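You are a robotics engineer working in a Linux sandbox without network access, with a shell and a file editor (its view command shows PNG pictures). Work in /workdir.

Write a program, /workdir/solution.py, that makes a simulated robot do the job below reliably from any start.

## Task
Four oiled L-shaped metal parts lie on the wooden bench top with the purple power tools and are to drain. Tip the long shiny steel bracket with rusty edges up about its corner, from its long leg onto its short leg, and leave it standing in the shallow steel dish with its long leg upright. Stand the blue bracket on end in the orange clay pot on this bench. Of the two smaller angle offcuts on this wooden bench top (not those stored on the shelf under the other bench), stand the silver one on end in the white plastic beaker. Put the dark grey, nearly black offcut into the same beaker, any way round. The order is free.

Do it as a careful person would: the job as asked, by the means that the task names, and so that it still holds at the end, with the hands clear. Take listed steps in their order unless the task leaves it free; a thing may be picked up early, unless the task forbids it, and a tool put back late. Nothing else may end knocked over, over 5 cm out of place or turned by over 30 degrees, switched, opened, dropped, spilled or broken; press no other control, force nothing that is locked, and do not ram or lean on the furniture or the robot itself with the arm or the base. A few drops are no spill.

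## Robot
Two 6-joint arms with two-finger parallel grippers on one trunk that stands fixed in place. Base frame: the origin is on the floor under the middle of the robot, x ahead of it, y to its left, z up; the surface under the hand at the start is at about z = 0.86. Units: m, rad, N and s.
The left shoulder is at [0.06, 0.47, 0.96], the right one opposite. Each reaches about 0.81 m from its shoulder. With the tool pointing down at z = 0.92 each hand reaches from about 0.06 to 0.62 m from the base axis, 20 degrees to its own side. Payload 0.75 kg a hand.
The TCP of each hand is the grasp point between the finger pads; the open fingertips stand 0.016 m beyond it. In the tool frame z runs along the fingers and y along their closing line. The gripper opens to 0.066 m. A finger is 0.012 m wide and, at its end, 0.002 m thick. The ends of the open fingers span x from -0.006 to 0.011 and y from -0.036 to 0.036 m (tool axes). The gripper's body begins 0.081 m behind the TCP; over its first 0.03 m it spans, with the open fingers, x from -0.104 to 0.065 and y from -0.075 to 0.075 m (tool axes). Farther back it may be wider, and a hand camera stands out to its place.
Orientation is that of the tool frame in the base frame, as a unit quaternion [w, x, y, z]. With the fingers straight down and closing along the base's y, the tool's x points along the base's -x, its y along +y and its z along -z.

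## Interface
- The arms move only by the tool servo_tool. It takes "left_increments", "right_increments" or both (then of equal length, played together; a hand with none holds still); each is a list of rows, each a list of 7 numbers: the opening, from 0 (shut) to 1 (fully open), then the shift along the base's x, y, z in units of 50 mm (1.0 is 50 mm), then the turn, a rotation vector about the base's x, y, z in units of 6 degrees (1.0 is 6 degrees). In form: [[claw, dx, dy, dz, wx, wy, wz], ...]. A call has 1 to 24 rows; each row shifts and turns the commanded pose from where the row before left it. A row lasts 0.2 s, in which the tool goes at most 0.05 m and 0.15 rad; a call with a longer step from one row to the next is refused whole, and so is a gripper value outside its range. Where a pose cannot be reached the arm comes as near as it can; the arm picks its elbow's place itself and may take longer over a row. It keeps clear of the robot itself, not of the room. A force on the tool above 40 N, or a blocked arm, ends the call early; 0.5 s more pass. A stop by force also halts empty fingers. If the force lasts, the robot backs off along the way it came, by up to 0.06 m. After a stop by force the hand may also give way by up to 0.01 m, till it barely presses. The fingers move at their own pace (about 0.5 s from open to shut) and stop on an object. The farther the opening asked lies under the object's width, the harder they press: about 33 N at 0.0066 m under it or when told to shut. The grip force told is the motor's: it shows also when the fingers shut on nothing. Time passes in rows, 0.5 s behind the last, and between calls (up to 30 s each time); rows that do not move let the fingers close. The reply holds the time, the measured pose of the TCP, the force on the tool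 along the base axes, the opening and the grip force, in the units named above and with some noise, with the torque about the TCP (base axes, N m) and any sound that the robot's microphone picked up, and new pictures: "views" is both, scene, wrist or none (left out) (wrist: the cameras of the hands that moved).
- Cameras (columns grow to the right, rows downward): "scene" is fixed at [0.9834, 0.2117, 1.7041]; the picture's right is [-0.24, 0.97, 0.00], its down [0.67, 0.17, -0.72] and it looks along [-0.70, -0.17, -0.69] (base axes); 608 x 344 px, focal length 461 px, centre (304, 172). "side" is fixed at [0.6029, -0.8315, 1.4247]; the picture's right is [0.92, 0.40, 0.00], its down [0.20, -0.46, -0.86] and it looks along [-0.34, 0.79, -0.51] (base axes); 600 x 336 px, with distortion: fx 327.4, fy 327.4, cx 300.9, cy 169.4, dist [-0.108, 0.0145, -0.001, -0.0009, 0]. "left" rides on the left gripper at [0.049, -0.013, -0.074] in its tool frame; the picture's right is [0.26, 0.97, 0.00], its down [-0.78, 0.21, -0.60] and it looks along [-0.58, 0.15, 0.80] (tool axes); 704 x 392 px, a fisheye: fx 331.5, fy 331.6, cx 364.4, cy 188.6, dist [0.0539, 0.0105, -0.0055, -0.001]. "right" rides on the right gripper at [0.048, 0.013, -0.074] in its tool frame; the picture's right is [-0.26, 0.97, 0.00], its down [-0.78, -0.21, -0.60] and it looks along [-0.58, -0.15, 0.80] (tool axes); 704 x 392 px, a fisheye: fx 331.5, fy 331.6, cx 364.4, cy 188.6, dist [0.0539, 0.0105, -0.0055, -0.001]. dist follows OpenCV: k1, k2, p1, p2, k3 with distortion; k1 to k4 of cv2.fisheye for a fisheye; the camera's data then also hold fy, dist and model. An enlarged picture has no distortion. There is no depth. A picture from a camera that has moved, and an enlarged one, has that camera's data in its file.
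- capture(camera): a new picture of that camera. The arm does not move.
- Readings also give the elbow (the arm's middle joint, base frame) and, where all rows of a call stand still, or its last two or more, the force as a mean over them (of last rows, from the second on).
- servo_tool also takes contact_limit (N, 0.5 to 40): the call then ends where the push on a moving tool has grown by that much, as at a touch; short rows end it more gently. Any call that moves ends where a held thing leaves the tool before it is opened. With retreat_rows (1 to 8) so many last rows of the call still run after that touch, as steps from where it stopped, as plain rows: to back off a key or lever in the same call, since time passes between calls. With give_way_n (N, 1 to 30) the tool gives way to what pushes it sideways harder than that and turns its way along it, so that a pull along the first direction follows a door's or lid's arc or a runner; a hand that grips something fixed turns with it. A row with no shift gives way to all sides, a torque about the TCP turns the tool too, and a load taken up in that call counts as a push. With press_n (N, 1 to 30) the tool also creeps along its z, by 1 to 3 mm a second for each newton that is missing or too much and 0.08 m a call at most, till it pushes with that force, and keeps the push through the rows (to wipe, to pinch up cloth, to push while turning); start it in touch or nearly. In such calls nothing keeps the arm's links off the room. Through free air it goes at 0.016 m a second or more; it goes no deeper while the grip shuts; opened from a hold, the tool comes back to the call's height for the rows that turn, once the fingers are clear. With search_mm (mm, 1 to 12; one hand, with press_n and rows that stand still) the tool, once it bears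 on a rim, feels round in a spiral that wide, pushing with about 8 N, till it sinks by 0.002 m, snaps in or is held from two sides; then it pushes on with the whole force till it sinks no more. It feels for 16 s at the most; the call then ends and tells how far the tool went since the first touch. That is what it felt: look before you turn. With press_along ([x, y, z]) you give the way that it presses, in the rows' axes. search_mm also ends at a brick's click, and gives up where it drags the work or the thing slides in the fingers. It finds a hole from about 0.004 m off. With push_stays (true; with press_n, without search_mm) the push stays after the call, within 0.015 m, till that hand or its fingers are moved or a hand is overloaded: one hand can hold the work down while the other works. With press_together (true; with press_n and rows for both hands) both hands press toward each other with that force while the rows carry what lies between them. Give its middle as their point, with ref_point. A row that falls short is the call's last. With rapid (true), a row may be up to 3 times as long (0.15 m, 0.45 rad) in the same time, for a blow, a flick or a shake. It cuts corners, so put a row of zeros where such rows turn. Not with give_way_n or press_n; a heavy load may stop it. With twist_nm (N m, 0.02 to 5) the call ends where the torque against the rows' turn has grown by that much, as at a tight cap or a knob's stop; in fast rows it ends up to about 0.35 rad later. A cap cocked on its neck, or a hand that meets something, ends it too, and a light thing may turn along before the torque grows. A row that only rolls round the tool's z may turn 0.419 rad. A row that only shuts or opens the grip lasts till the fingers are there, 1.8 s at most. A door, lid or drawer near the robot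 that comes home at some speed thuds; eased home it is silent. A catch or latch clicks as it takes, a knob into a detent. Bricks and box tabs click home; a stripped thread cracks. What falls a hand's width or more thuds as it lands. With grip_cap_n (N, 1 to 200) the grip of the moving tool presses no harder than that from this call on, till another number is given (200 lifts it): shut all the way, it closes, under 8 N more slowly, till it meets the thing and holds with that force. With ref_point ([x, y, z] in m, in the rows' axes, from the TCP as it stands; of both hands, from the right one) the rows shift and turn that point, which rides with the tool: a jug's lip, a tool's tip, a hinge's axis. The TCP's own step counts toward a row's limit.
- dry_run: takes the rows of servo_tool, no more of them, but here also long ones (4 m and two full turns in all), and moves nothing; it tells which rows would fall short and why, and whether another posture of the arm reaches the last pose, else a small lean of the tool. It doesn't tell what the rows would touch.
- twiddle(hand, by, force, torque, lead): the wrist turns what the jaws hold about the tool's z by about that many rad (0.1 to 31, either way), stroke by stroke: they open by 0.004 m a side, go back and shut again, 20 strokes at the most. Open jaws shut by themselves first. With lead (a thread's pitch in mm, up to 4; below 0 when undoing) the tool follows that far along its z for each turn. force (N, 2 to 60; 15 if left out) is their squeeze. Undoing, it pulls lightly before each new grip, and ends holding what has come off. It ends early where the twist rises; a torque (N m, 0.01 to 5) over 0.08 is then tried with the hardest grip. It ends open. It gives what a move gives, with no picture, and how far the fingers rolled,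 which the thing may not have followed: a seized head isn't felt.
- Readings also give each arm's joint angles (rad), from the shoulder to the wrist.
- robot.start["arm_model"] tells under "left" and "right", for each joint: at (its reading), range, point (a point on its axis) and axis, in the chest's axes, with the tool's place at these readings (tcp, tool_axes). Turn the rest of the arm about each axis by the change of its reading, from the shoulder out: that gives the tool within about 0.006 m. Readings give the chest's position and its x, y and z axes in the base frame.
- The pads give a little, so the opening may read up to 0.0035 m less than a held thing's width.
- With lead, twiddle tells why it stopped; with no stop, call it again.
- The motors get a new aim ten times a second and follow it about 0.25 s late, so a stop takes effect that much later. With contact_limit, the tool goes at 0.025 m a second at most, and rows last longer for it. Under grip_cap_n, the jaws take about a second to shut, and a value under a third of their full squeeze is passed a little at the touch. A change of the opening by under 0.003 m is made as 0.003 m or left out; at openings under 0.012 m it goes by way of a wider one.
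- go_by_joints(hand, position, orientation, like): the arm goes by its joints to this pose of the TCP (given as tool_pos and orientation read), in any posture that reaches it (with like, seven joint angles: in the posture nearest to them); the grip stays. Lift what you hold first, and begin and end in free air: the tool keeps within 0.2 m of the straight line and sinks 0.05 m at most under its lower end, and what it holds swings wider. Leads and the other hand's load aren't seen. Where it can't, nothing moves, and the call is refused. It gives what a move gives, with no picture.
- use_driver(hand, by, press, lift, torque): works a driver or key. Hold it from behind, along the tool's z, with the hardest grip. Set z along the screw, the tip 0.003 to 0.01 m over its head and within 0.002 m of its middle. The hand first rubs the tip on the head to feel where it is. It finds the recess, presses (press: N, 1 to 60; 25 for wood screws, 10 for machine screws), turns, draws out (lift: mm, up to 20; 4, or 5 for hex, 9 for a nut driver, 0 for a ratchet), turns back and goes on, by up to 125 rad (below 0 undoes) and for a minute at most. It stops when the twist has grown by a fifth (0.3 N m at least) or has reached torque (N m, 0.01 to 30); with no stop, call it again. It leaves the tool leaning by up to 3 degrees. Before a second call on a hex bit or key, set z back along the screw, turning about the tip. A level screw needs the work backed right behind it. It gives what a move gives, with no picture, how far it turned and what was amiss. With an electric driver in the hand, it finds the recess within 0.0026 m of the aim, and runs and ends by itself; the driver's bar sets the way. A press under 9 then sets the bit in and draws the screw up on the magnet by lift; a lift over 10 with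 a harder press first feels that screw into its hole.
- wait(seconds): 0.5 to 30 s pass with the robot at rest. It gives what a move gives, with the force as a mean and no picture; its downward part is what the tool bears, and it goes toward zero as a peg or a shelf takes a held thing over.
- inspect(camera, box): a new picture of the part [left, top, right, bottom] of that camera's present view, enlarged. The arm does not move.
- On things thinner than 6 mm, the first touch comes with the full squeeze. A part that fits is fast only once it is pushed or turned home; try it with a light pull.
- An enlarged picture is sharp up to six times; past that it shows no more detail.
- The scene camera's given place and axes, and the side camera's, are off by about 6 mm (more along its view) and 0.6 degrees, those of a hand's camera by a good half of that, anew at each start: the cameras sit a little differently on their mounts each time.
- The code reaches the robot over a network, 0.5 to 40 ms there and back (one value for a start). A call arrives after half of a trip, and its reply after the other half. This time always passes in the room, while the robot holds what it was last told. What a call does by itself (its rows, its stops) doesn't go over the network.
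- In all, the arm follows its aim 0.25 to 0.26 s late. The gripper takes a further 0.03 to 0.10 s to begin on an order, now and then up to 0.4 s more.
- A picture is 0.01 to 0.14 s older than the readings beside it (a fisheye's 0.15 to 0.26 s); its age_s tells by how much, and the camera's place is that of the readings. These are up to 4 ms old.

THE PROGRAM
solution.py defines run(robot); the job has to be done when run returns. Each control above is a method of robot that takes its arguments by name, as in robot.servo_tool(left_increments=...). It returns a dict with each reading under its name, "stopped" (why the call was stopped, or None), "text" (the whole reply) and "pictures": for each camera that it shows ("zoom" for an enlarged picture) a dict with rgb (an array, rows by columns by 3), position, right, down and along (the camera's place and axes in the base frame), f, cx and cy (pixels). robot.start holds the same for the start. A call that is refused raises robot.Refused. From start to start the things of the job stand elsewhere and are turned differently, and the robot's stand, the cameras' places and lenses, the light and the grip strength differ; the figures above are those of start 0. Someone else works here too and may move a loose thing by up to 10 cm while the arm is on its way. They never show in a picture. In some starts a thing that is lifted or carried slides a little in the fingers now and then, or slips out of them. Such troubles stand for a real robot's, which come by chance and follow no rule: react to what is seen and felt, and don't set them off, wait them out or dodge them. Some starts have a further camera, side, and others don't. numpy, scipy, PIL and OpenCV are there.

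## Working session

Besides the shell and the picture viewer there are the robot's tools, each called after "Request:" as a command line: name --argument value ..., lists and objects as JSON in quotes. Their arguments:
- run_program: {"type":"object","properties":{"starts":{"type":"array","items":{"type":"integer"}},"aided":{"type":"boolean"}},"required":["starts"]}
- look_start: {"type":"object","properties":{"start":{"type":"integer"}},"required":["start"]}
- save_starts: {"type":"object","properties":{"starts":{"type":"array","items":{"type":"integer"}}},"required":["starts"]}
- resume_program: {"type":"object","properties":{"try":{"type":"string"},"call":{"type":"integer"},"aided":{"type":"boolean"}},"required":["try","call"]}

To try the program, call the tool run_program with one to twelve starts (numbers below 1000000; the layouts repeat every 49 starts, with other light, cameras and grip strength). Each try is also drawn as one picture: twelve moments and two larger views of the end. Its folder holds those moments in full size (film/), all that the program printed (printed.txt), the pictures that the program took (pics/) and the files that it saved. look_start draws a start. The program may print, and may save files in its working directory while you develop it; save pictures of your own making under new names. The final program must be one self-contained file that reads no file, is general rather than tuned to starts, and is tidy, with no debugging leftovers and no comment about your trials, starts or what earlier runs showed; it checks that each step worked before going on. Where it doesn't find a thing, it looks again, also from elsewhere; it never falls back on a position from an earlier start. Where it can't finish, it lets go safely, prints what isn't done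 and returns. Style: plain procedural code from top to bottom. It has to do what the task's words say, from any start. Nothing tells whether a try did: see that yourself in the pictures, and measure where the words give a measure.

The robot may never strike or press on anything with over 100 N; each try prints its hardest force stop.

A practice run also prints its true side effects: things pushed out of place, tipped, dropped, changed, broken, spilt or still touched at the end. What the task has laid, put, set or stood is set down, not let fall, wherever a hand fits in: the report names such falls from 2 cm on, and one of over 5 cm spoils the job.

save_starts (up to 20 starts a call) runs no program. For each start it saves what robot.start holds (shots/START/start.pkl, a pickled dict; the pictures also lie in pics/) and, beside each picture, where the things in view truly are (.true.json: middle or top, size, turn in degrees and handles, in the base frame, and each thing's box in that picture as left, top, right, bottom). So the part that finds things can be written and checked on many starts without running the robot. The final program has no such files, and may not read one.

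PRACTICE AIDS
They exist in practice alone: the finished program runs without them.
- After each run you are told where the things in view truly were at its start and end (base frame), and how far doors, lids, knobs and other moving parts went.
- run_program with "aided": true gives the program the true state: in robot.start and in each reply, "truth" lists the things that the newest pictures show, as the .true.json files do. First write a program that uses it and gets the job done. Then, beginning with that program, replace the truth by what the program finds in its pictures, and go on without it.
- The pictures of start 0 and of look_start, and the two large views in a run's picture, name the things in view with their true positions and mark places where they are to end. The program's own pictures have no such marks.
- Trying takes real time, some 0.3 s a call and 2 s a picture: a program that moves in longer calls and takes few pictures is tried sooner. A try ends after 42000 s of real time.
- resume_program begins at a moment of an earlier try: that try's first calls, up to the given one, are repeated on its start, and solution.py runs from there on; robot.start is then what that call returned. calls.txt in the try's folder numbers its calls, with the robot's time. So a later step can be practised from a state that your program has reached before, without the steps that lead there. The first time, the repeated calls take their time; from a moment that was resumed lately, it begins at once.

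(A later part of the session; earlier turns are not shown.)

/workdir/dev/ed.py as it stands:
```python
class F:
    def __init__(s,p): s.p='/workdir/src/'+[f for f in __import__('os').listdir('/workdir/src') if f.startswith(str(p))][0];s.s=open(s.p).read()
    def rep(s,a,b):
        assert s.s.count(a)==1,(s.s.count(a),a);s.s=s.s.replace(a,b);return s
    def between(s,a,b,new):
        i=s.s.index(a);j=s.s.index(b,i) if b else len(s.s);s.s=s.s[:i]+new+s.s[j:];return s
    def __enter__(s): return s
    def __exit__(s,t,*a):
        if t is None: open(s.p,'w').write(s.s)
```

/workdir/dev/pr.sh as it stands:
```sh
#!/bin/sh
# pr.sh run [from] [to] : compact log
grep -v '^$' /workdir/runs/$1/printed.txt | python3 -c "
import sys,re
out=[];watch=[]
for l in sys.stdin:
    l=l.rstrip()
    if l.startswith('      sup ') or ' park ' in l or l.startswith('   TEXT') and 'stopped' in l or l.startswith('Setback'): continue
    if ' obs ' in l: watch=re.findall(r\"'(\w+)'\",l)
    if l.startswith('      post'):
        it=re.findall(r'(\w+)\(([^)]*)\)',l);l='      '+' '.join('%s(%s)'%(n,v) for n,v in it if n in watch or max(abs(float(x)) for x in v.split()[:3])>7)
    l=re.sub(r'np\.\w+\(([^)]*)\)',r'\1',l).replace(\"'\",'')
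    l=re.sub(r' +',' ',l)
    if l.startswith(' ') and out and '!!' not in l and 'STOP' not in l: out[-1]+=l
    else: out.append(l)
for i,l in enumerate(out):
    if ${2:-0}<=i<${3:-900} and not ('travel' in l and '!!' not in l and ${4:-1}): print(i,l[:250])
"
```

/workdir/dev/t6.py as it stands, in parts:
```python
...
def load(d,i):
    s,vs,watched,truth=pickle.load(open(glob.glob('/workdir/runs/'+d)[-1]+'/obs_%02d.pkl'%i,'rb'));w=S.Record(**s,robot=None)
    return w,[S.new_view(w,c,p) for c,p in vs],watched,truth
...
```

```bash
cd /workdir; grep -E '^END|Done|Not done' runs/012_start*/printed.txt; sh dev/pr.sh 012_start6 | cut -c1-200
```

```text
runs/012_start0/printed.txt:Done: the steel bracket standing in the steel dish
runs/012_start0/printed.txt:Done: the blue bracket standing in the clay pot
runs/012_start0/printed.txt:Done: the silver offcut standing in the beaker
runs/012_start0/printed.txt:Done: the dark offcut standing in the beaker
runs/012_start0/printed.txt:END calls 368 t 557.2 real 879 
runs/012_start6/printed.txt:Done: the steel bracket standing in the steel dish
runs/012_start6/printed.txt:Done: the blue bracket standing in the clay pot
runs/012_start6/printed.txt:Done: the silver offcut standing in the beaker
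runs/012_start6/printed.txt:Done: the dark offcut standing in the beaker
runs/012_start6/printed.txt:END calls 391 t 563.1 real 921 
0 [0 t0] survey
3 [5 t14] obs 0 [] cpu 1.0 
5 [9 t19] obs 1 [] cpu 0.7 
8 [14 t29] obs 2 [] cpu 0.9 
10 [17 t33] obs 3 [] cpu 0.5 
11 [17 t33] survey
14 [22 t60] obs 4 [] cpu 1.0 
16 [26 t66] obs 5 [] cpu 0.6 
19 [31 t77] obs 6 [] cpu 0.8 
21 [34 t83] obs 7 [] cpu 0.5 
22 [34 t83] survey
25 [40 t109] obs 8 [] cpu 1.0 
27 [44 t113] obs 9 [] cpu 0.7 
30 [50 t126] obs 10 [] cpu 0.8 
32 [53 t131] obs 11 [] cpu 0.5 
33 [53 t131] next_plan cpu 1 {opening: 0.053, slide: 0.0, facing: 1, first: 0.175, last: -0.524}
34 [53 t131] pick tip blue left c2.7
36 [58 t158] obs 12 [blue] cpu 0.8 0.86/0.91 blue(-3 6 1 y0)
37 [59 t161] settle left off [-0. 1.2 -0.3] lag [-0.3 0.8 -0.9] w 0.0530 F [19.1, -24.3, 0.9] calls-> 59
38 [62 t161] obs 13 [blue] cpu 0.8 0.85/0.90 blue(-3 5 1 y0)
39 [63 t163] settle left off [0. 1.3 1.1] lag [-0.1 1.2 0.8] w 0.0530 F [2.9, -4.4, 5.0] calls-> 63
40 [63 t163] touch_down left off [-0.4 1.2 -0.5] lag [-0.4 -0.1 1. ] w 0.0534 F [-0.2, 1.0, 8.1] calls-> 71
41 [72 t173] tip_up tip blue left c2.7
42 [79 t183] obs 14 [blue] cpu 0.8 0.69/0.94 blue(-2 6 2 t86/86) up 4
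43 [79 t183] stand_in_cup tip blue left c2.7
45 [83 t188] obs 15 [blue, pot] cpu 0.8 0.77/0.98 1.06/0.87 pot(-3 5 0) blue(-3 5 1 t90/90) up 1
46 [84 t190] settle left off [0.7 0.8 1.7] lag [0.7 0.8 1.6] w 0.0394 F [18.3, -1.6, 2.9] calls-> 84
47 [87 t190] obs 16 [blue, pot] cpu 0.7 0.75/0.97 1.04/0.82 pot(-3 5 0) blue(-3 6 1 t90/90) up 0
48 [88 t193] settle left off [-0. -0.6 -0.8] lag [ 0.3 -0. -1. ] w 0.0394 F [2.3, -1.0, -9.2] calls-> 91
49 [91 t196] touch_down left off [ 0.1 -4.2 6.3] lag [ 0.1 -3.5 1.1] w 0.0394 F [-8.0, 0.2, -2.0] calls-> 98
50 [98 t202] let_go left
51 [103 t209] check_cup left pot blue
53 [107 t211] obs 17 [pot, blue] cpu 0.9 1.32/0.90 0.82/0.72 pot(-3 5 0) blue(-3 6 1 t87/87) up 3
54 [107 t211] next_plan cpu 7 {opening: 0.062, then: 0.608}
55 [107 t211] pick shift steel right c2.0
58 [112 t228] obs 18 [steel] cpu 3.6 2.03/0.71 steel(-3 5 0 y-0)
59 [113 t233] settle right off [ 0.1 -0.6 -0.4] lag [ 0.3 -0.9 0.2] w 0.0620 F [1.5, 1.2, 7.2] calls-> 113
60 [116 t233] obs 19 [steel] cpu 3.1 1.78/0.70 steel(-3 5 0 y-0)
61 [117 t238] settle right off [-1.1 0.4 -0.5] lag [-1.1 0.2 -0.2] w 0.0620 F [0.4, 2.5, 6.4] calls-> 117
62 [117 t238] touch_down right off [-1.3 0.2 1.1] lag [-0.2 -0.2 1.1] w 0.0616 F [0.1, -0.5, 12.0] calls-> 123
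63 [128 t248] obs 20 [steel] cpu 0.8 1.07/0.87 steel(-3 5 -0 y-0 t1/1)
64 [128 t248] lay_down shift steel right c2.0
66 [132 t251] obs 21 [steel] cpu 0.7 1.42/0.91 steel(-3 5 2 y0 t1/2)
67 [133 t254] settle right off [ 0.7 -0.6 2.1] lag [ 0.9 -0.5 2.4] w 0.0398 F [1.1, 2.6, 3.6] calls-> 133
68 [133 t254] touch_down right off [ 1.1 -1.2 0.9] lag [ 0.5 -0.7 1. ] w 0.0398 F [-2.7, -3.6, 6.7] calls-> 142
69 [142 t262] let_go right
70 [150 t269] obs 22 [steel] cpu 0.8 2.02/0.88 steel(-3 6 1 y0)
71 [150 t269] next_plan cpu 1 {opening: 0.062, slide: 0.0, facing: 1, first: 0.349, last: -1.047}
72 [150 t269] pick tip steel right c0.6
74 [155 t279] obs 23 [steel] cpu 0.8 2.41/0.83 steel(-4 5 1 y0)
75 [156 t282] settle right off [-0.2 -0. 0.5] lag [-0.2 -0. 0.5] w 0.0620 F [-13.2, -13.2, -1.3] calls-> 159
76 [162 t285] obs 24 [steel] cpu 0.8 1.95/0.88 steel(-4 6 1 y0)
77 [163 t287] settle right off [-0.4 0. -0.5] lag [-0.6 0.3 -0.4] w 0.0620 F [0.1, 2.6, 2.9] calls-> 164
78 [164 t288] touch_down right off [ 0.1 -0.1 2.4] lag [ 0.4 -0.1 1. ] w 0.0616 F [2.6, 4.5, 9.7] calls-> 170
79 [171 t298] tip_up tip steel right c0.6
80 [178 t312] obs 25 [steel] cpu 0.7 1.44/0.84 steel(-3 6 1 t88/88) up 3
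81 [178 t312] stand_in_cup tip steel right c0.6
83 [182 t316] obs 26 [steel, dish] cpu 0.6 1.55/0.70 0.71/0.86 dish(-4 6 -1) steel(-5 6 0 t90/90) up 0
84 [183 t318] settle right off [0.7 0.2 1.7] lag [0.7 0.3 1.7] w 0.0398 F [-1.5, 1.4, 4.0] calls-> 183
85 [186 t318] obs 27 [steel, dish] cpu 0.6 1.55/0.69 0.66/0.85 dish(-4 6 -1) steel(-4 5 0 t90/90) up 1
86 [187 t320] settle right off [0.8 0. 0.6] lag [0.8 0.1 0.6] w 0.0398 F [-2.9, -3.3, -8.3] calls-> 189
87 [189 t322] touch_down right off [ 3.4 -1.2 -0.1] lag [ 2.6 -1.2 1. ] w 0.0398 F [-1.8, -0.3, 2.1] calls-> 199
88 [199 t331] let_go right
89 [204 t338] check_cup right dish steel
91 [208 t342] obs 28 [dish, steel] cpu 0.6 0.90/0.86 1.68/0.81 dish(-4 6 -1) steel(-4 4 1 t90/90) up 0
92 [208 t342] next_plan cpu 4 {opening: 0.03, then: 2.471}
93 [208 t342] pick shift silver left c3.8
96 [213 t356] obs 29 [silver] cpu 0.7 0.98/0.90 silver(-4 5 -0 y0)
97 [214 t358] settle left off [-0.5 -0.1 -1.1] lag [-0.5 -0.2 -1. ] w 0.0300 F [-7.7, 12.9, -2.1] calls-> 215
98 [218 t359] obs 30 [silver] cpu 0.6 0.96/0.91 silver(-4 5 -0 y0)
99 [219 t361] settle left off [ 0.4 0.8 -1. ] lag [ 0.4 0.8 -1. ] w 0.0300 F [0.6, 1.9, 4.9] calls-> 220
100 [225 t366] obs 31 [silver] cpu 0.5 0.69/0.94 silver(-3 4 -0 y-0)
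101 [225 t366] lay_down shift silver left c3.8
103 [229 t369] obs 32 [silver] cpu 0.6 0.66/0.93 silver(-3 5 -0 y0)
104 [230 t372] settle left off [-0.7 1.2 -0.4] lag [-0.8 1.2 -0. ] w 0.0020 F [-0.1, 2.1, 3.9] calls-> 230
105 [230 t372] touch_down left off [-0.7 0.8 -0.7] lag [ 0. -0.4 1. ] w 0.0020 F [-0.8, 3.8, 4.8] calls-> 239
106 [239 t380] let_go left
107 [247 t387] obs 33 [silver] cpu 0.6 1.06/0.91 silver(-4 5 -0 y-0)
108 [247 t387] next_plan cpu 0 {opening: 0.03}
109 [247 t387] pick stand silver left c2.4
111 [251 t391] obs 34 [silver] cpu 0.7 1.19/0.91 silver(-5 5 -0 y-0)
112 [252 t394] settle left off [-0.1 0.6 -1.5] lag [-0.1 0.6 -1.5] w 0.0296 F [-7.7, 7.8, 0.8] calls-> 253
113 [256 t395] obs 35 [silver] cpu 0.7 1.13/0.88 silver(-5 5 -0 y-1)
114 [257 t397] settle left off [ 0.7 -0.6 0.6] lag [ 0.8 -0.1 0.8] w 0.0296 F [2.4, -1.2, 5.0] calls-> 257
115 [262 t401] obs 36 [silver] cpu 0.7 0.61/0.83 silver(-5 5 -1 y-0)
116 [262 t401] stand_in_cup stand silver left c2.4
118 [266 t407] obs 37 [silver, beaker] cpu 0.7 0.30/0.69 1.18/0.71 beaker(-3 4 0) silver(-3 5 2 t88/88) up 2
119 [267 t409] settle left off [-0.2 -0.2 -0.3] lag [-0.2 -0.2 -0.3] w 0.0020 F [-2.7, 8.0, -9.6] calls-> 269
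120 [272 t411] obs 38 [silver, beaker] cpu 0.8 0.35/0.75 1.16/0.72 beaker(-3 4 0) silver(-3 4 2 t90/90) up 0
121 [273 t416] settle left off [ 0.4 0.5 -0.8] lag [ 0.4 0.5 -0.8] w 0.0020 F [-2.7, 1.4, -6.5] calls-> 275
122 [275 t418] touch_down left off [ 2.7 -0.3 0.5] lag [ 2.3 -0.9 0.9] w 0.0020 F [-0.5, 1.7, 0.2] calls-> 284
123 [284 t426] let_go left
124 [289 t433] check_cup left beaker silver
126 [294 t437] obs 39 [beaker, silver] cpu 0.7 1.70/0.69 0.57/0.82 beaker(-3 4 0) silver(-2 4 0 t90/90) up 0
127 [294 t437] next_plan cpu 2 {opening: 0.03, then: 2.812}
128 [294 t437] pick shift dark left c4.3
130 [300 t454] obs 40 [dark] cpu 0.7 0.87/0.88 dark(-2 6 -0 y0)
131 [301 t456] settle left off [-0.7 0.2 -1. ] lag [-0.7 0. -1.2] w 0.0296 F [12.2, -16.2, -0.5] calls-> 301
132 [304 t456] obs 41 [dark] cpu 0.6 0.80/0.87 dark(-2 7 -0 y0)
133 [305 t458] settle left off [-0.1 0. 0.1] lag [-0.1 0. 0.1] w 0.0296 F [-3.3, 4.9, 2.8] calls-> 306
134 [311 t463] obs 42 [dark] cpu 0.7 0.67/0.93 dark(-3 6 -0 y0 t1/1)
135 [311 t463] lay_down shift dark left c4.3
137 [315 t466] obs 43 [dark] cpu 0.7 0.66/0.92 dark(-3 6 -0 y-0 t1/1)
138 [316 t469] settle left off [-0.7 1.1 1.2] lag [-0.7 1. 1.1] w 0.0023 F [2.7, -2.1, 4.0] calls-> 316
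139 [316 t469] touch_down left off [-1.1 1.1 0.7] lag [-0.4 -0. 1. ] w 0.0023 F [-4.8, 7.0, 3.8] calls-> 325
140 [325 t477] let_go left
141 [333 t484] obs 44 [dark] cpu 0.6 0.99/0.90 dark(-3 7 -1 y-0)
142 [333 t484] next_plan cpu 0 {opening: 0.02}
143 [333 t484] pick stand dark left c3.1
145 [338 t493] obs 45 [dark] cpu 0.6 0.94/0.87 dark(-3 7 -1 y-0)
146 [339 t495] settle left off [ 0.2 -0. -0.6] lag [ 0.5 0.2 -0.6] w 0.0199 F [1.9, 0.5, 5.7] calls-> 340
147 [343 t496] obs 46 [dark] cpu 0.6 0.88/0.76 dark(-3 7 -1 y-0)
148 [344 t498] settle left off [-0.5 0.1 0. ] lag [-0.3 0.2 -0.1] w 0.0199 F [3.0, -0.4, 5.6] calls-> 344
149 [349 t502] obs 47 [dark] cpu 0.7 0.48/0.93 dark(-2 6 -0 y1 t0/1)
150 [349 t502] stand_in_cup stand dark left c3.1
152 [354 t510] obs 48 [dark, beaker, silver] cpu 0.8 0.32/0.71 1.22/0.73 0.29/0.80 beaker(-3 4 0) silver(-2 4 0 t90/90) dark(-4 4 2 t89/89) up 1 up 0
153 [355 t512] settle left off [0.3 1.3 0.1] lag [0.2 1.3 0.1] w 0.0023 F [-0.2, -8.2, 5.3] calls-> 355
154 [358 t512] obs 49 [dark, beaker] cpu 0.8 0.34/0.67 1.17/0.73 beaker(-3 4 0) dark(-4 5 1 t90/90) up 0
155 [359 t516] settle left off [ 0.8 -0.1 0.3] lag [ 0.5 -0.3 0.4] w 0.0023 F [-2.9, 5.3, 1.2] calls-> 360
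156 [360 t518] touch_down left off [ 4. -0.6 0.4] lag [ 3.3 -0.6 1. ] w 0.0023 F [-0.7, 2.2, 3.0] calls-> 369
157 [369 t526] let_go left
158 [374 t533] check_cup left beaker dark
160 [379 t537] obs 50 [beaker, dark, silver] cpu 0.8 1.66/0.75 0.55/0.55 0.58/0.86 beaker(-1 5 0) silver(-3 4 0 t90/90) dark(-3 4 -0 t90/90) up 1 up 0
161 [379 t537] next_plan cpu 0 None
162 [379 t537] check_cup right dish
165 [385 t549] obs 51 [dish, steel] cpu 0.6 0.87/0.91 2.20/0.80 dish(-4 5 -1) steel(-4 5 1 t90/90) up 0
166 [385 t549] next_plan cpu 0 None
167 [385 t549] check_cup left pot
170 [390 t559] obs 52 [pot, blue] cpu 0.9 1.34/0.86 0.82/0.88 pot(-3 5 0) blue(-3 6 1 t87/87) up 3
171 [390 t559] next_plan cpu 0 None
173 Done: the steel bracket standing in the steel dish
174 Done: the blue bracket standing in the clay pot
175 Done: the silver offcut standing in the beaker
176 Done: the dark offcut standing in the beaker
177 END calls 391 t 563.1 real 921
```

View /workdir/runs/012_start6/film.png

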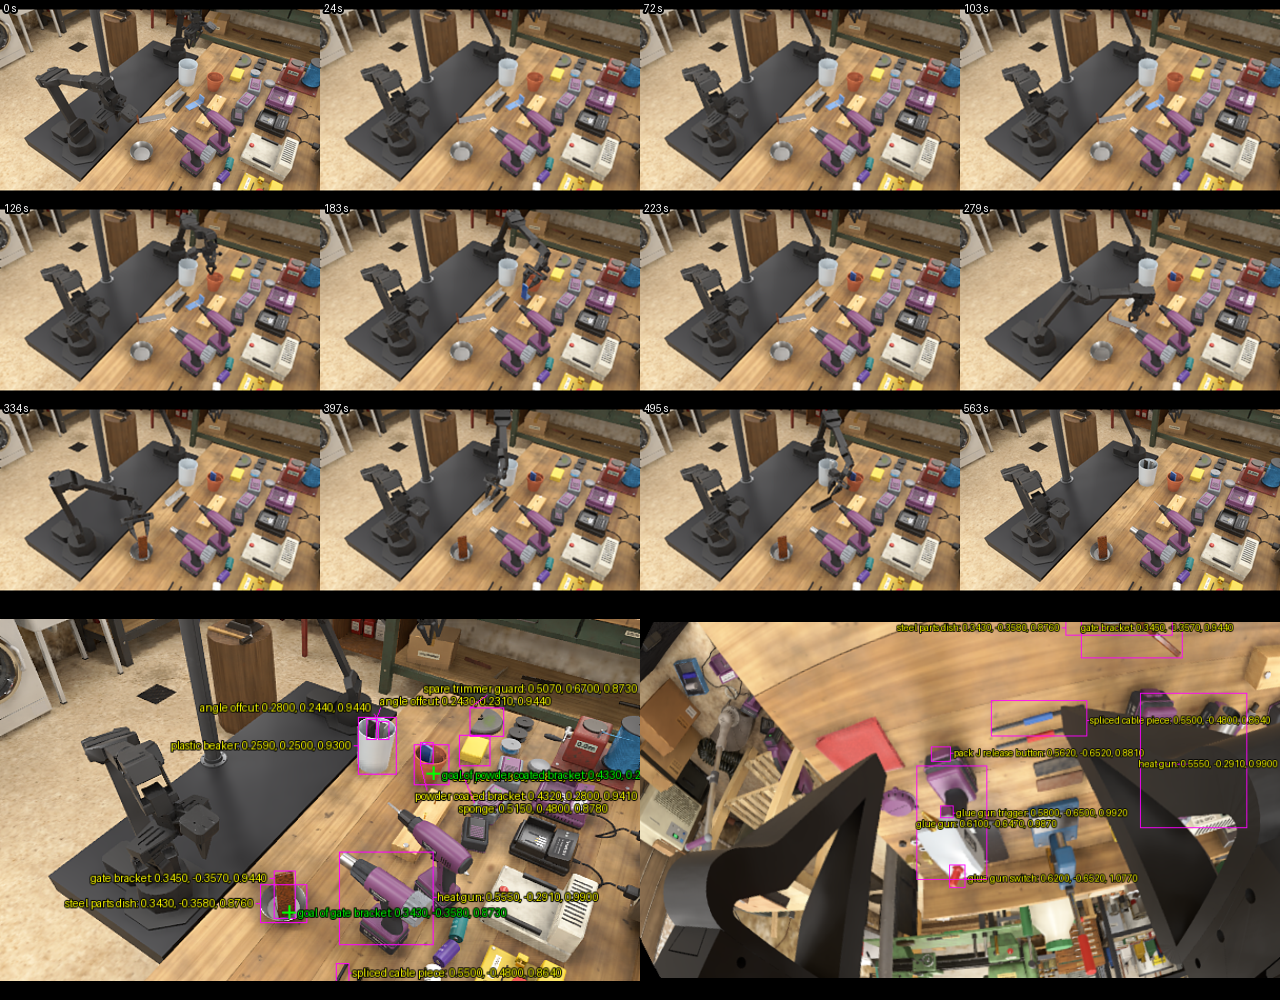

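```bash
cd /workdir; grep -v '^$' runs/012_start6/printed.txt | grep -E 'obs|post|survey' | head -32 | cut -c1-220; sh dev/pr.sh 012_start0 | grep -E 'survey|next_plan|pick|!!|MOVED|STOP|touch_down' | cut -c1-150; python - <<'E'
import json,glob
for s in (0,6):
  d=json.load(open(f'/workdir/shots/{s}/pics/000_scene.true.json'));print(d.keys())
  for t in d['things']:
    if 'goal' in t['name'] or 'pot' in t['name'] or 'powder' in t['name']: print(t)
E
```

```text
[0 t0] survey
[5 t14] obs 0 [] cpu 1.0 
      post pot(-3 7 0) beaker(-4 4 0) blue(-4 6 1 y0) dish(-4 7 -1) steel(-4 4 0 y-0) silver(-5 5 0 y0)
[9 t19] obs 1 [] cpu 0.7 
      post pot(-3 7 0) beaker(-4 4 0) blue(-4 6 1 y0) dish(-3 7 -1) steel(-3 4 0 y-0) silver(-4 5 -0 y0)
[14 t29] obs 2 [] cpu 0.9 
      post pot(-2 6 0) beaker(-2 4 0) blue(-2 6 1 y0) dish(-2 6 -1) steel(-2 4 0 y-0) silver(-3 5 -0 y0)
[17 t33] obs 3 [] cpu 0.5 
      post pot(-1 6 0) beaker(-1 4 0) blue(-2 6 1 y0) dish(-1 6 -1) steel(-2 4 0 y-0) silver(-2 5 -0 y0)
[17 t33] survey
[22 t60] obs 4 [] cpu 1.0 
      post pot(-2 7 0) beaker(-3 4 0) dish(-4 7 -1) blue(-3 6 1 y-0) steel(-3 5 0 y-0) silver(-4 5 -0 y0)
[26 t66] obs 5 [] cpu 0.6 
      post pot(-2 7 0) beaker(-3 4 0) dish(-4 7 -1) blue(-3 6 1 y-0) steel(-3 5 0 y-0) silver(-4 5 -0 y0)
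[31 t77] obs 6 [] cpu 0.8 
      post pot(-2 7 0) beaker(-3 4 0) dish(-4 7 -1) blue(-3 6 1 y-0) steel(-3 5 0 y-0) silver(-4 5 -0 y0)
[34 t83] obs 7 [] cpu 0.5 
      post pot(-3 7 0) beaker(-3 4 0) dish(-4 7 -1) blue(-3 6 1 y-0) steel(-3 4 0 y-0) silver(-4 5 -0 y0)
[34 t83] survey
[40 t109] obs 8 [] cpu 1.0 
      post pot(-3 7 0) beaker(-3 4 0) dish(-4 7 -1) blue(-3 6 1 y-0) silver(-4 5 -0 y0) steel(-3 5 0 y-0)
[44 t113] obs 9 [] cpu 0.7 
      post pot(-3 7 0) beaker(-3 4 0) dish(-4 7 -1) blue(-3 6 1 y-0) silver(-4 5 -0 y0) steel(-3 5 0 y-0)
[50 t126] obs 10 [] cpu 0.8 
      post pot(-3 7 0) beaker(-3 4 0) dish(-4 7 -1) blue(-3 6 1 y-0) silver(-4 5 -0 y0) steel(-3 5 0 y-0)
[53 t131] obs 11 [] cpu 0.5 
      post pot(-3 7 0) beaker(-3 4 0) dish(-4 7 -1) blue(-3 6 1 y-0) silver(-4 5 -0 y0) steel(-3 5 0 y-0)
[58 t158] obs 12 ['blue'] cpu 0.8 0.86/0.91
      post pot(-3 7 0) beaker(-3 4 0) dish(-4 7 -1) blue(-3 6 1 y0) silver(-4 5 -0 y0) dark(-2 6 -0 y-0) steel(-3 5 0 y-0)
[62 t161] obs 13 ['blue'] cpu 0.8 0.85/0.90
      post pot(-3 7 0) beaker(-3 4 0) dish(-4 7 -1) blue(-3 5 1 y0) silver(-4 5 -0 y0) dark(-2 6 -0 y-0) steel(-3 5 0 y-0)
[79 t183] obs 14 ['blue'] cpu 0.8 0.69/0.94
0 [0 t0] survey
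11 [18 t30] next_plan cpu 1 {opening: 0.062, slide: 0.0, facing: 1, first: 0.698, last: -0.524}
12 [18 t30] pick tip steel right c0.7
19 [28 t56] touch_down right off [-0.3 1.7 2.9] lag [-0.1 0.4 0.9] w 0.0627 F [-1.5, -5.0, 15.4] calls-> 33
28 [52 t90] touch_down right off [ 0.8 0.4 -1.3] lag [-0.2 0.1 1. ] w 0.0396 F [-2.6, -0.8, 2.9] calls-> 62
33 [71 t109] next_plan cpu 1 {opening: 0.02}
34 [71 t109] pick stand dark left c2.8
44 [92 t145] obs 13 [dark, beaker] MOVED [beaker] cpu 1.6 0.35/0.80 1.20/0.58 beaker(8 1 0) dark(6 -1 3 t84/85) up 6
50 [103 t158] touch_down left off [ 2.2 0.1 -1. ] lag [2.2 0.2 1. ] w 0.0026 F [-2.3, 7.1, 0.4] calls-> 113
55 [123 t179] next_plan cpu 0 {opening: 0.03}
56 [123 t179] pick stand silver right c3.1
70 [160 t234] touch_down right off [-0.1 -0.2 10.1] lag [-0.3 0.4 0.4] w 0.0020 F [1.3, 0.5, -1.4] calls-> 163
74 [174 t255] obs 22 [beaker, silver, dark] MOVED [silver] cpu 2.9 1.87/0.74 0.55/0.45 0.45/0.62 beaker(6 -2 1) dark(7 -1 1 t90/90) silver(7 0 16 t91/
75 [174 t255] next_plan cpu 13 {opening: 0.032, then: 5.857}
76 [174 t255] pick shift blue right c6.7
87 [197 t294] touch_down right off [4.2 0.4 0.3] lag [2.8 1.7 1.1] w 0.0046 F [-2.5, -3.4, 0.4] calls-> 206
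90 [214 t310] next_plan cpu 14 {opening: 0.032, then: 2.329}
91 [214 t310] pick shift blue right c3.1
102 [234 t351] touch_down right off [-0.4 0.6 0.9] lag [0.5 0.3 1. ] w 0.0046 F [0.2, 1.2, 5.0] calls-> 242
105 [250 t366] next_plan cpu 0 {opening: 0.062, slide: 0.0, facing: 1, first: -0.524, last: -1.047}
106 [250 t366] pick tip blue left c2.3
113 [269 t394] touch_down left off [ 1.6 1.1 -0.5] lag [1.3 1.1 1.1] w 0.0611 F [-0.2, -4.4, 6.5] calls-> 276
115  STOPPED call 278 stopped in row 9 (left hand): the held thing left the tool; the commanded pose is now the measured one
116  !! tip_up: stopped in row 9 (left hand): the held thing left the tool; the commanded pose is now the measured one
122 [288 t431] next_plan cpu 0 {opening: 0.062, slide: 0.0, facing: 1, first: -0.524, last: -0.873}
123 [288 t431] pick tip blue left c2.3
130 [302 t459] touch_down left off [-1.1 0.2 -0.4] lag [-0.5 0.2 1. ] w 0.0614 F [4.6, -16.2, 9.1] calls-> 309
135  !! travel: the arm didnt follow
136  !! stand_in_cup: the arm didnt follow
138  !! get_clear: out of the arms reach
147 [341 t515] touch_down left off [-1.3 -2.2 3.6] lag [-1.2 -2.2 1. ] w 0.0393 F [-8.7, 4.0, -1.4] calls-> 348
152 [357 t532] next_plan cpu 0 None
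157 [362 t542] next_plan cpu 0 None
162 [367 t550] next_plan cpu 0 None
dict_keys(['time_s', 'things'])
{'name': 'powder coated bracket', 'centre': [0.464, -0.126, 0.882], 'size': [0.11, 0.04, 0.045], 'yaw': -109.0, 'tilt': 0, 'foot_top_z': [0.86, 0.905], 'box': [184, 238, 239, 285]}
{'name': 'clay pot', 'centre': [0.488, 0.111, 0.906], 'size': [0.102, 0.102, 0.093], 'yaw': 108.0, 'tilt': 0, 'foot_top_z': [0.86, 0.953], 'box': [292, 252, 345, 314]}
dict_keys(['time_s', 'things'])
{'name': 'powder coated bracket', 'centre': [0.402, 0.085, 0.882], 'size': [0.11, 0.04, 0.045], 'yaw': 68.0, 'tilt': 0, 'foot_top_z': [0.86, 0.905], 'box': [352, 161, 389, 192]}
{'name': 'clay pot', 'centre': [0.432, 0.282, 0.906], 'size': [0.102, 0.102, 0.093], 'yaw': 96.0, 'tilt': 0, 'foot_top_z': [0.86, 0.953], 'box': [393, 119, 425, 157]}
```

```bash
cd /workdir; sh dev/pr.sh 012_start0 41 76 | cut -c1-210;  sh dev/pr.sh 012_start0 106 150 0| cut -c1-210; cd dev; export OMP_NUM_THREADS=1 OPENBLAS_NUM_THREADS=1; python - <<'E'
import pickle,numpy as np
np.set_printoptions(precision=3,suppress=True,linewidth=200)
L=pickle.load(open('/workdir/runs/012_start0/log.pkl','rb'))
for n,k,kw,r in L:
    if 275<=n<=279 or 310<=n<=324 and k=='servo_tool':
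        rows=np.array(kw.get('left_increments',[[0]*7]));print(n,k,len(rows),rows[:,1:].sum(0),kw.get('grip_cap_n'),r['left_tool_pos'],r['left_width'],r['left_finger_force'],np.array(r['left_joint angles']),r['text'][:0],[x for x in r if 'short' in x])
print([r['text'] for n,k,kw,r in L if n in (318,)][0][:900])
E
```

```text
41 [88 t139] obs 12 [dark] cpu 0.8 0.67/0.73 dark(4 4 -4 y-0 t2/1)
42 [88 t139] stand_in_cup stand dark left c2.8
44 [92 t145] obs 13 [dark, beaker] MOVED [beaker] cpu 1.6 0.35/0.80 1.20/0.58 beaker(8 1 0) dark(6 -1 3 t84/85) up 6
46 [96 t149] obs 14 [dark, beaker] cpu 0.6 0.36/0.76 1.21/0.59 beaker(8 1 1) dark(6 -1 2 t91/91) up 1
47 [97 t151] settle left off [ 0.5 0.1 -0.2] lag [ 0.3 0.2 -0.2] w 0.0026 F [-4.4, 12.8, -7.7] calls-> 98
48 [101 t152] obs 15 [dark, beaker] cpu 0.6 0.36/0.78 1.18/0.60 beaker(8 1 1) dark(6 -1 3 t90/90) up 0
49 [102 t157] settle left off [-0. -0.1 -1.1] lag [ 0. -0.1 -1.1] w 0.0026 F [-5.0, 14.3, -3.4] calls-> 103
50 [103 t158] touch_down left off [ 2.2 0.1 -1. ] lag [2.2 0.2 1. ] w 0.0026 F [-2.3, 7.1, 0.4] calls-> 113
51 [113 t167] let_go left
52 [118 t174] check_cup left beaker dark
54 [123 t179] obs 16 [beaker, dark] cpu 0.7 1.56/0.75 0.51/0.57 beaker(5 1 1) dark(6 -1 1 t90/90) up 0
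55 [123 t179] next_plan cpu 0 {opening: 0.03}
56 [123 t179] pick stand silver right c3.1
59 [130 t195] obs 17 [silver] cpu 0.7 1.15/0.87 silver(6 -0 -0 y-0)
60 [131 t198] settle right off [-1. -0.1 -1. ] lag [-0.8 -0.3 -1.6] w 0.0300 F [-9.6, -8.9, -0.6] calls-> 132
61 [135 t199] obs 18 [silver] cpu 0.6 1.15/0.94 silver(6 -0 -0 y-0)
62 [136 t201] settle right off [-0.5 -0. 0. ] lag [-0.6 0.1 -0. ] w 0.0300 F [2.6, 1.5, 6.4] calls-> 137
63 [142 t207] obs 19 [silver] cpu 0.6 0.61/0.93 silver(7 -1 -0 y-0)
64 [142 t207] stand_in_cup stand silver right c3.1
66 [148 t220] obs 20 [silver, beaker, dark] cpu 0.6 0.40/0.76 1.15/0.57 0.28/0.91 beaker(8 -1 1) dark(7 -0 1 t90/90) silver(6 -1 1 t88/88) up 3 up 1
67 [149 t222] settle right off [-0.9 1.3 0.7] lag [-0.7 1.2 0.8] w 0.0020 F [17.1, 25.8, 13.8] calls-> 150
68 [153 t223] obs 21 [silver, beaker] cpu 0.6 0.38/0.83 1.15/0.61 beaker(8 1 1) silver(7 -1 2 t90/90) up 0
69 [154 t228] settle right off [ 0.1 -0.6 -1.6] lag [ 0.3 -0.6 -1.5] w 0.0020 F [8.4, 11.5, -4.0] calls-> 160
70 [160 t234] touch_down right off [-0.1 -0.2 10.1] lag [-0.3 0.4 0.4] w 0.0020 F [1.3, 0.5, -1.4] calls-> 163
71 [163 t237] let_go right
72 [168 t244] check_cup right beaker silver
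74 [174 t255] obs 22 [beaker, silver, dark] MOVED [silver] cpu 2.9 1.87/0.74 0.55/0.45 0.45/0.62 beaker(6 -2 1) dark(7 -1 1 t90/90) silver(7 0 16 t91/90) up 12 up 0
75 [174 t255] next_plan cpu 13 {opening: 0.032, then: 5.857}
106 [250 t366] pick tip blue left c2.3
107 [250 t366] travel right off [ 1.8 1.4 11.7] lag [ 1.8 2.2 11.9] w 0.0182 F [9.6, -2.7, 9.6] calls-> 252
108 [252 t374] travel left off [ 0.9 3.7 -17.4] lag [ 0.9 3.7 -17.4] w 0.0614 F [-6.6, 15.8, 0.3] calls-> 254
109 [257 t384] obs 33 [blue] cpu 0.6 0.73/0.95 blue(5 -0 2 y0) silver(7 1 16 t92/90)
110 [258 t386] settle left off [0.7 0.5 0.5] lag [0.9 0.6 1.5] w 0.0614 F [-8.9, 25.3, -2.5] calls-> 264
111 [267 t391] obs 34 [blue] cpu 0.6 0.61/0.94 blue(5 -0 2 y0) silver(7 1 16 t92/90)
112 [268 t394] settle left off [0.3 0.1 0.2] lag [ 0.2 0.2 -0.3] w 0.0614 F [-1.8, 4.1, 3.8] calls-> 269
113 [269 t394] touch_down left off [ 1.6 1.1 -0.5] lag [1.3 1.1 1.1] w 0.0611 F [-0.2, -4.4, 6.5] calls-> 276
114 [277 t405] tip_up tip blue left c2.3
115  STOPPED call 278 stopped in row 9 (left hand): the held thing left the tool; the commanded pose is now the measured one
116  !! tip_up: stopped in row 9 (left hand): the held thing left the tool; the commanded pose is now the measured one
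117 [278 t408] get_clear
118 [280 t411] seek blue
119 [280 t411] travel left off [ 4.3 -0.1 13.1] lag [ 3.7 -0.3 13.4] w 0.0657 F [9.7, 1.9, 11.1] calls-> 282
120 [282 t422] travel right off [ 2.6 1.3 -10.5] lag [ 2.6 1.3 -10.5] w 0.0182 F [-13.6, -13.9, -9.4] calls-> 284
121 [288 t431] obs 35 [] cpu 0.6 silver(7 1 16 t92/90)
122 [288 t431] next_plan cpu 0 {opening: 0.062, slide: 0.0, facing: 1, first: -0.524, last: -0.873}
123 [288 t431] pick tip blue left c2.3
124 [288 t431] travel right off [ 1.8 -2.1 8.6] lag [ 2. -2. 8.9] w 0.0660 F [8.8, -2.8, 11.3] calls-> 290
125 [290 t440] travel left off [ -4.1 1.8 -17. ] lag [ -4.1 1.8 -17. ] w 0.0617 F [12.4, -31.1, 1.0] calls-> 293
126 [296 t453] obs 36 [blue] cpu 0.7 0.81/0.94 silver(7 1 16 t92/90) blue(6 -0 1 y0)
127 [297 t456] settle left off [ 0.8 1.5 -0.2] lag [0.9 1.8 0.2] w 0.0617 F [11.4, -30.7, 0.1] calls-> 297
128 [300 t456] obs 37 [blue] cpu 0.6 0.59/0.93 silver(7 1 16 t92/90) blue(6 -0 1 y0)
129 [301 t458] settle left off [-0.6 -0. -1.3] lag [-0.3 0.2 -1.2] w 0.0617 F [-10.4, 25.7, -0.5] calls-> 302
130 [302 t459] touch_down left off [-1.1 0.2 -0.4] lag [-0.5 0.2 1. ] w 0.0614 F [4.6, -16.2, 9.1] calls-> 309
131 [310 t469] tip_up tip blue left c2.3
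132 [316 t477] obs 38 [blue] cpu 0.7 0.76/0.95 silver(7 1 16 t92/90) blue(6 -0 1 t77/76) up 13
133 [316 t477] stand_in_cup tip blue left c2.3
134 [316 t477] travel left
135  !! travel: the arm didnt follow
136  !! stand_in_cup: the arm didnt follow
137 [318 t490] get_clear
138  !! get_clear: out of the arms reach
139 [319 t491] stand_in_cup tip blue left c2.3
140 [319 t491] travel left off [ 2.4 -2.1 -24.6] lag [ 2.4 -2.1 -24.5] w 0.0393 F [22.5, -9.2, -1.3] calls-> 321
141 [324 t498] obs 39 [blue, pot] cpu 0.7 0.89/0.68 0.92/0.78 silver(7 1 16 t92/90) pot(6 1 1) blue(5 5 -0 t108/113) up 18
142 [324 t498] travel left off [-1.9 2.8 13.4] lag [-1.5 1.3 13.3] w 0.0393 F [-11.3, 5.0, -10.7] calls-> 325
143 [328 t501] obs 40 [blue, pot] cpu 0.7 0.77/0.93 1.15/0.85 silver(7 1 16 t92/90) pot(6 0 1) blue(6 0 1 t95/95) up 5
144 [329 t503] settle left off [ 0.8 -0.8 0.9] lag [ 1.1 -0.9 1.1] w 0.0393 F [1.5, -0.8, -10.0] calls-> 332
145 [335 t506] obs 41 [blue, pot] cpu 0.7 0.75/0.94 1.08/0.83 silver(7 1 16 t92/90) pot(6 0 1) blue(6 0 1 t90/90) up 0
146 [336 t510] settle left off [-0.1 0. -0.6] lag [ 0.4 0.3 -0.5] w 0.0393 F [-3.8, 0.9, -9.6] calls-> 341
147 [341 t515] touch_down left off [-1.3 -2.2 3.6] lag [-1.2 -2.2 1. ] w 0.0393 F [-8.7, 4.0, -1.4] calls-> 348
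148 [348 t521] let_go left
149 [353 t528] check_cup left pot blue
275 servo_tool 2 [ 0.     0.001 -0.039  0.    -0.     0.002] None [0.3644, -0.036, 0.8727] 0.0611 0.1 [ 1.189  0.881  0.     0.878 -0.51   1.309 -1.656]  []
276 servo_tool 2 [ 0.001 -0.002  0.065 -0.     0.    -0.002] None [0.3644, -0.0359, 0.8728] 0.0611 0.0 [ 1.189  0.881  0.     0.88  -0.51   1.309 -1.656]  []
277 servo_tool 7 [0. 0. 0. 0. 0. 0.] 8 [0.3642, -0.0362, 0.8728] 0.0399 9.7 [ 1.189  0.88   0.     0.881 -0.508  1.306 -1.66 ]  []
278 servo_tool 24 [-1.866 -0.379  1.514  1.131 -4.81  -0.065] None [0.331, -0.046, 0.9329] 0.0221 0.1 [ 1.243  0.838  0.     0.754 -0.473  1.487 -1.705]  []
279 servo_tool 3 [0. 0. 0. 0. 0. 0.] 200 [0.3311, -0.0461, 0.9331] 0.0657 0.0 [ 1.244  0.838  0.     0.752 -0.473  1.487 -1.705]  []
310 servo_tool 7 [0. 0. 0. 0. 0. 0.] 8 [0.3536, -0.0386, 0.8726] 0.0399 6.1 [ 1.208  0.89   0.     0.859 -0.503  1.344 -1.62 ]  []
311 servo_tool 21 [-1.728 -0.395  1.554  0.899 -3.183 -0.09 ] None [0.2688, -0.06, 0.9503] 0.0399 6.0 [ 1.456  0.867  0.     0.784 -0.824  1.597 -1.477]  []
312 servo_tool 3 [0. 0. 0. 0. 0. 0.] 200 [0.2684, -0.06, 0.9502] 0.0393 31.9 [ 1.457  0.867  0.     0.785 -0.831  1.597 -1.471]  []
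313 servo_tool 5 [ 0.004 -0.035  1.063 -0.459 -0.047 -0.053] None [0.2669, -0.061, 0.9779] 0.0393 32.3 [ 1.457  0.866  0.     0.691 -0.824  1.66  -1.546]  []
317 servo_tool 24 [ 2.391  1.806  1.164 -9.887  6.999 18.894] None [0.3869, 0.0296, 1.0556] 0.0393 31.8 [0.897 0.859 0.    0.218 0.103 1.972 0.201]  []
318 servo_tool 24 [ 1.981  1.532  1.083 -4.953  8.121 13.24 ] None [0.3873, 0.0299, 1.0553] 0.0393 32.0 [0.897 0.859 0.    0.218 0.103 1.972 0.201]  []
319 servo_tool 3 [0. 0. 0. 0. 0. 0.] 200 [0.3872, 0.03, 1.055] 0.0393 31.8 [0.897 0.859 0.    0.22  0.103 1.972 0.201]  []
320 servo_tool 24 [ 1.986  1.497  0.574 -4.143 13.665 15.221] None [0.4909, 0.1028, 1.0609] 0.0393 31.9 [0.394 0.552 0.    1.119 1.094 1.363 1.529]  []
321 servo_tool 2 [ 0.126  0.08  -0.084 -0.143  0.463  0.465] None [0.497, 0.1067, 1.0558] 0.0393 31.9 [0.38  0.548 0.    1.155 1.124 1.33  1.548]  []
t: 490.3
left_tool_pos: [0.3873, 0.0299, 1.0553]
left_orientation: [0.015, 0.361, 0.93, -0.064]
left_wrist_force: [-0.6, 0.2, 2.1]
left_torque: [0.27, 0.08, -0.02]
left_width: 0.0393
left_finger_force: 32.0
left_joint angles: [0.897, 0.859, 0.0, 0.218, 0.103, 1.972, 0.201]
left_elbow: [0.226, 0.2619, 1.1111]
left hand out of reach, approached as far as the arm can: row 1 (row 1: the arm is stretched; short by 0.01 m and 0.07 rad)
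right_tool_pos: [0.2837, -0.5386, 1.1917]
right_orientation: [0.119, -0.002, 0.993, -0.006]
right_wrist_force: [0.7, -0.2, 1.9]
right_torque: [0.01, 0.07, 0.0]
right_width: 0.066
right_finger_force: 0.0
right_joint angles: [-0.361, -0.466, 0.0, 1.585, 0.077, 1.794, -0.34]
right_elbow: [-0.016, -0.4409, 1.2551]
left joints allow a turn about the tool's z of: [3.142, -2.793]
chest position: [0.0001, 0.0001, 0.9599]
chest axes: [[1.0, 0.0, 0.0], [0.0, 1.0, 0.0], [0
```

```bash
cd /workdir; wc -l dev/src/*.py dev/sol.py; ls runs
```

```text
 1942 dev/sol.py
 1942 total
005_start0
006_start0
006_start3
006_start6
006_start7
007_start0
008_start6
008_start7
009_start0
009_start7
010_start1
010_start25
010_start37
011_start3
011_start6
012_start0
012_start6wc: 'dev/src/*.py': No such file or directory
```

```bash
cd /workdir; cat dev/src/1_*.py
```

```text
cat: 'dev/src/1_*.py': No such file or directory
```

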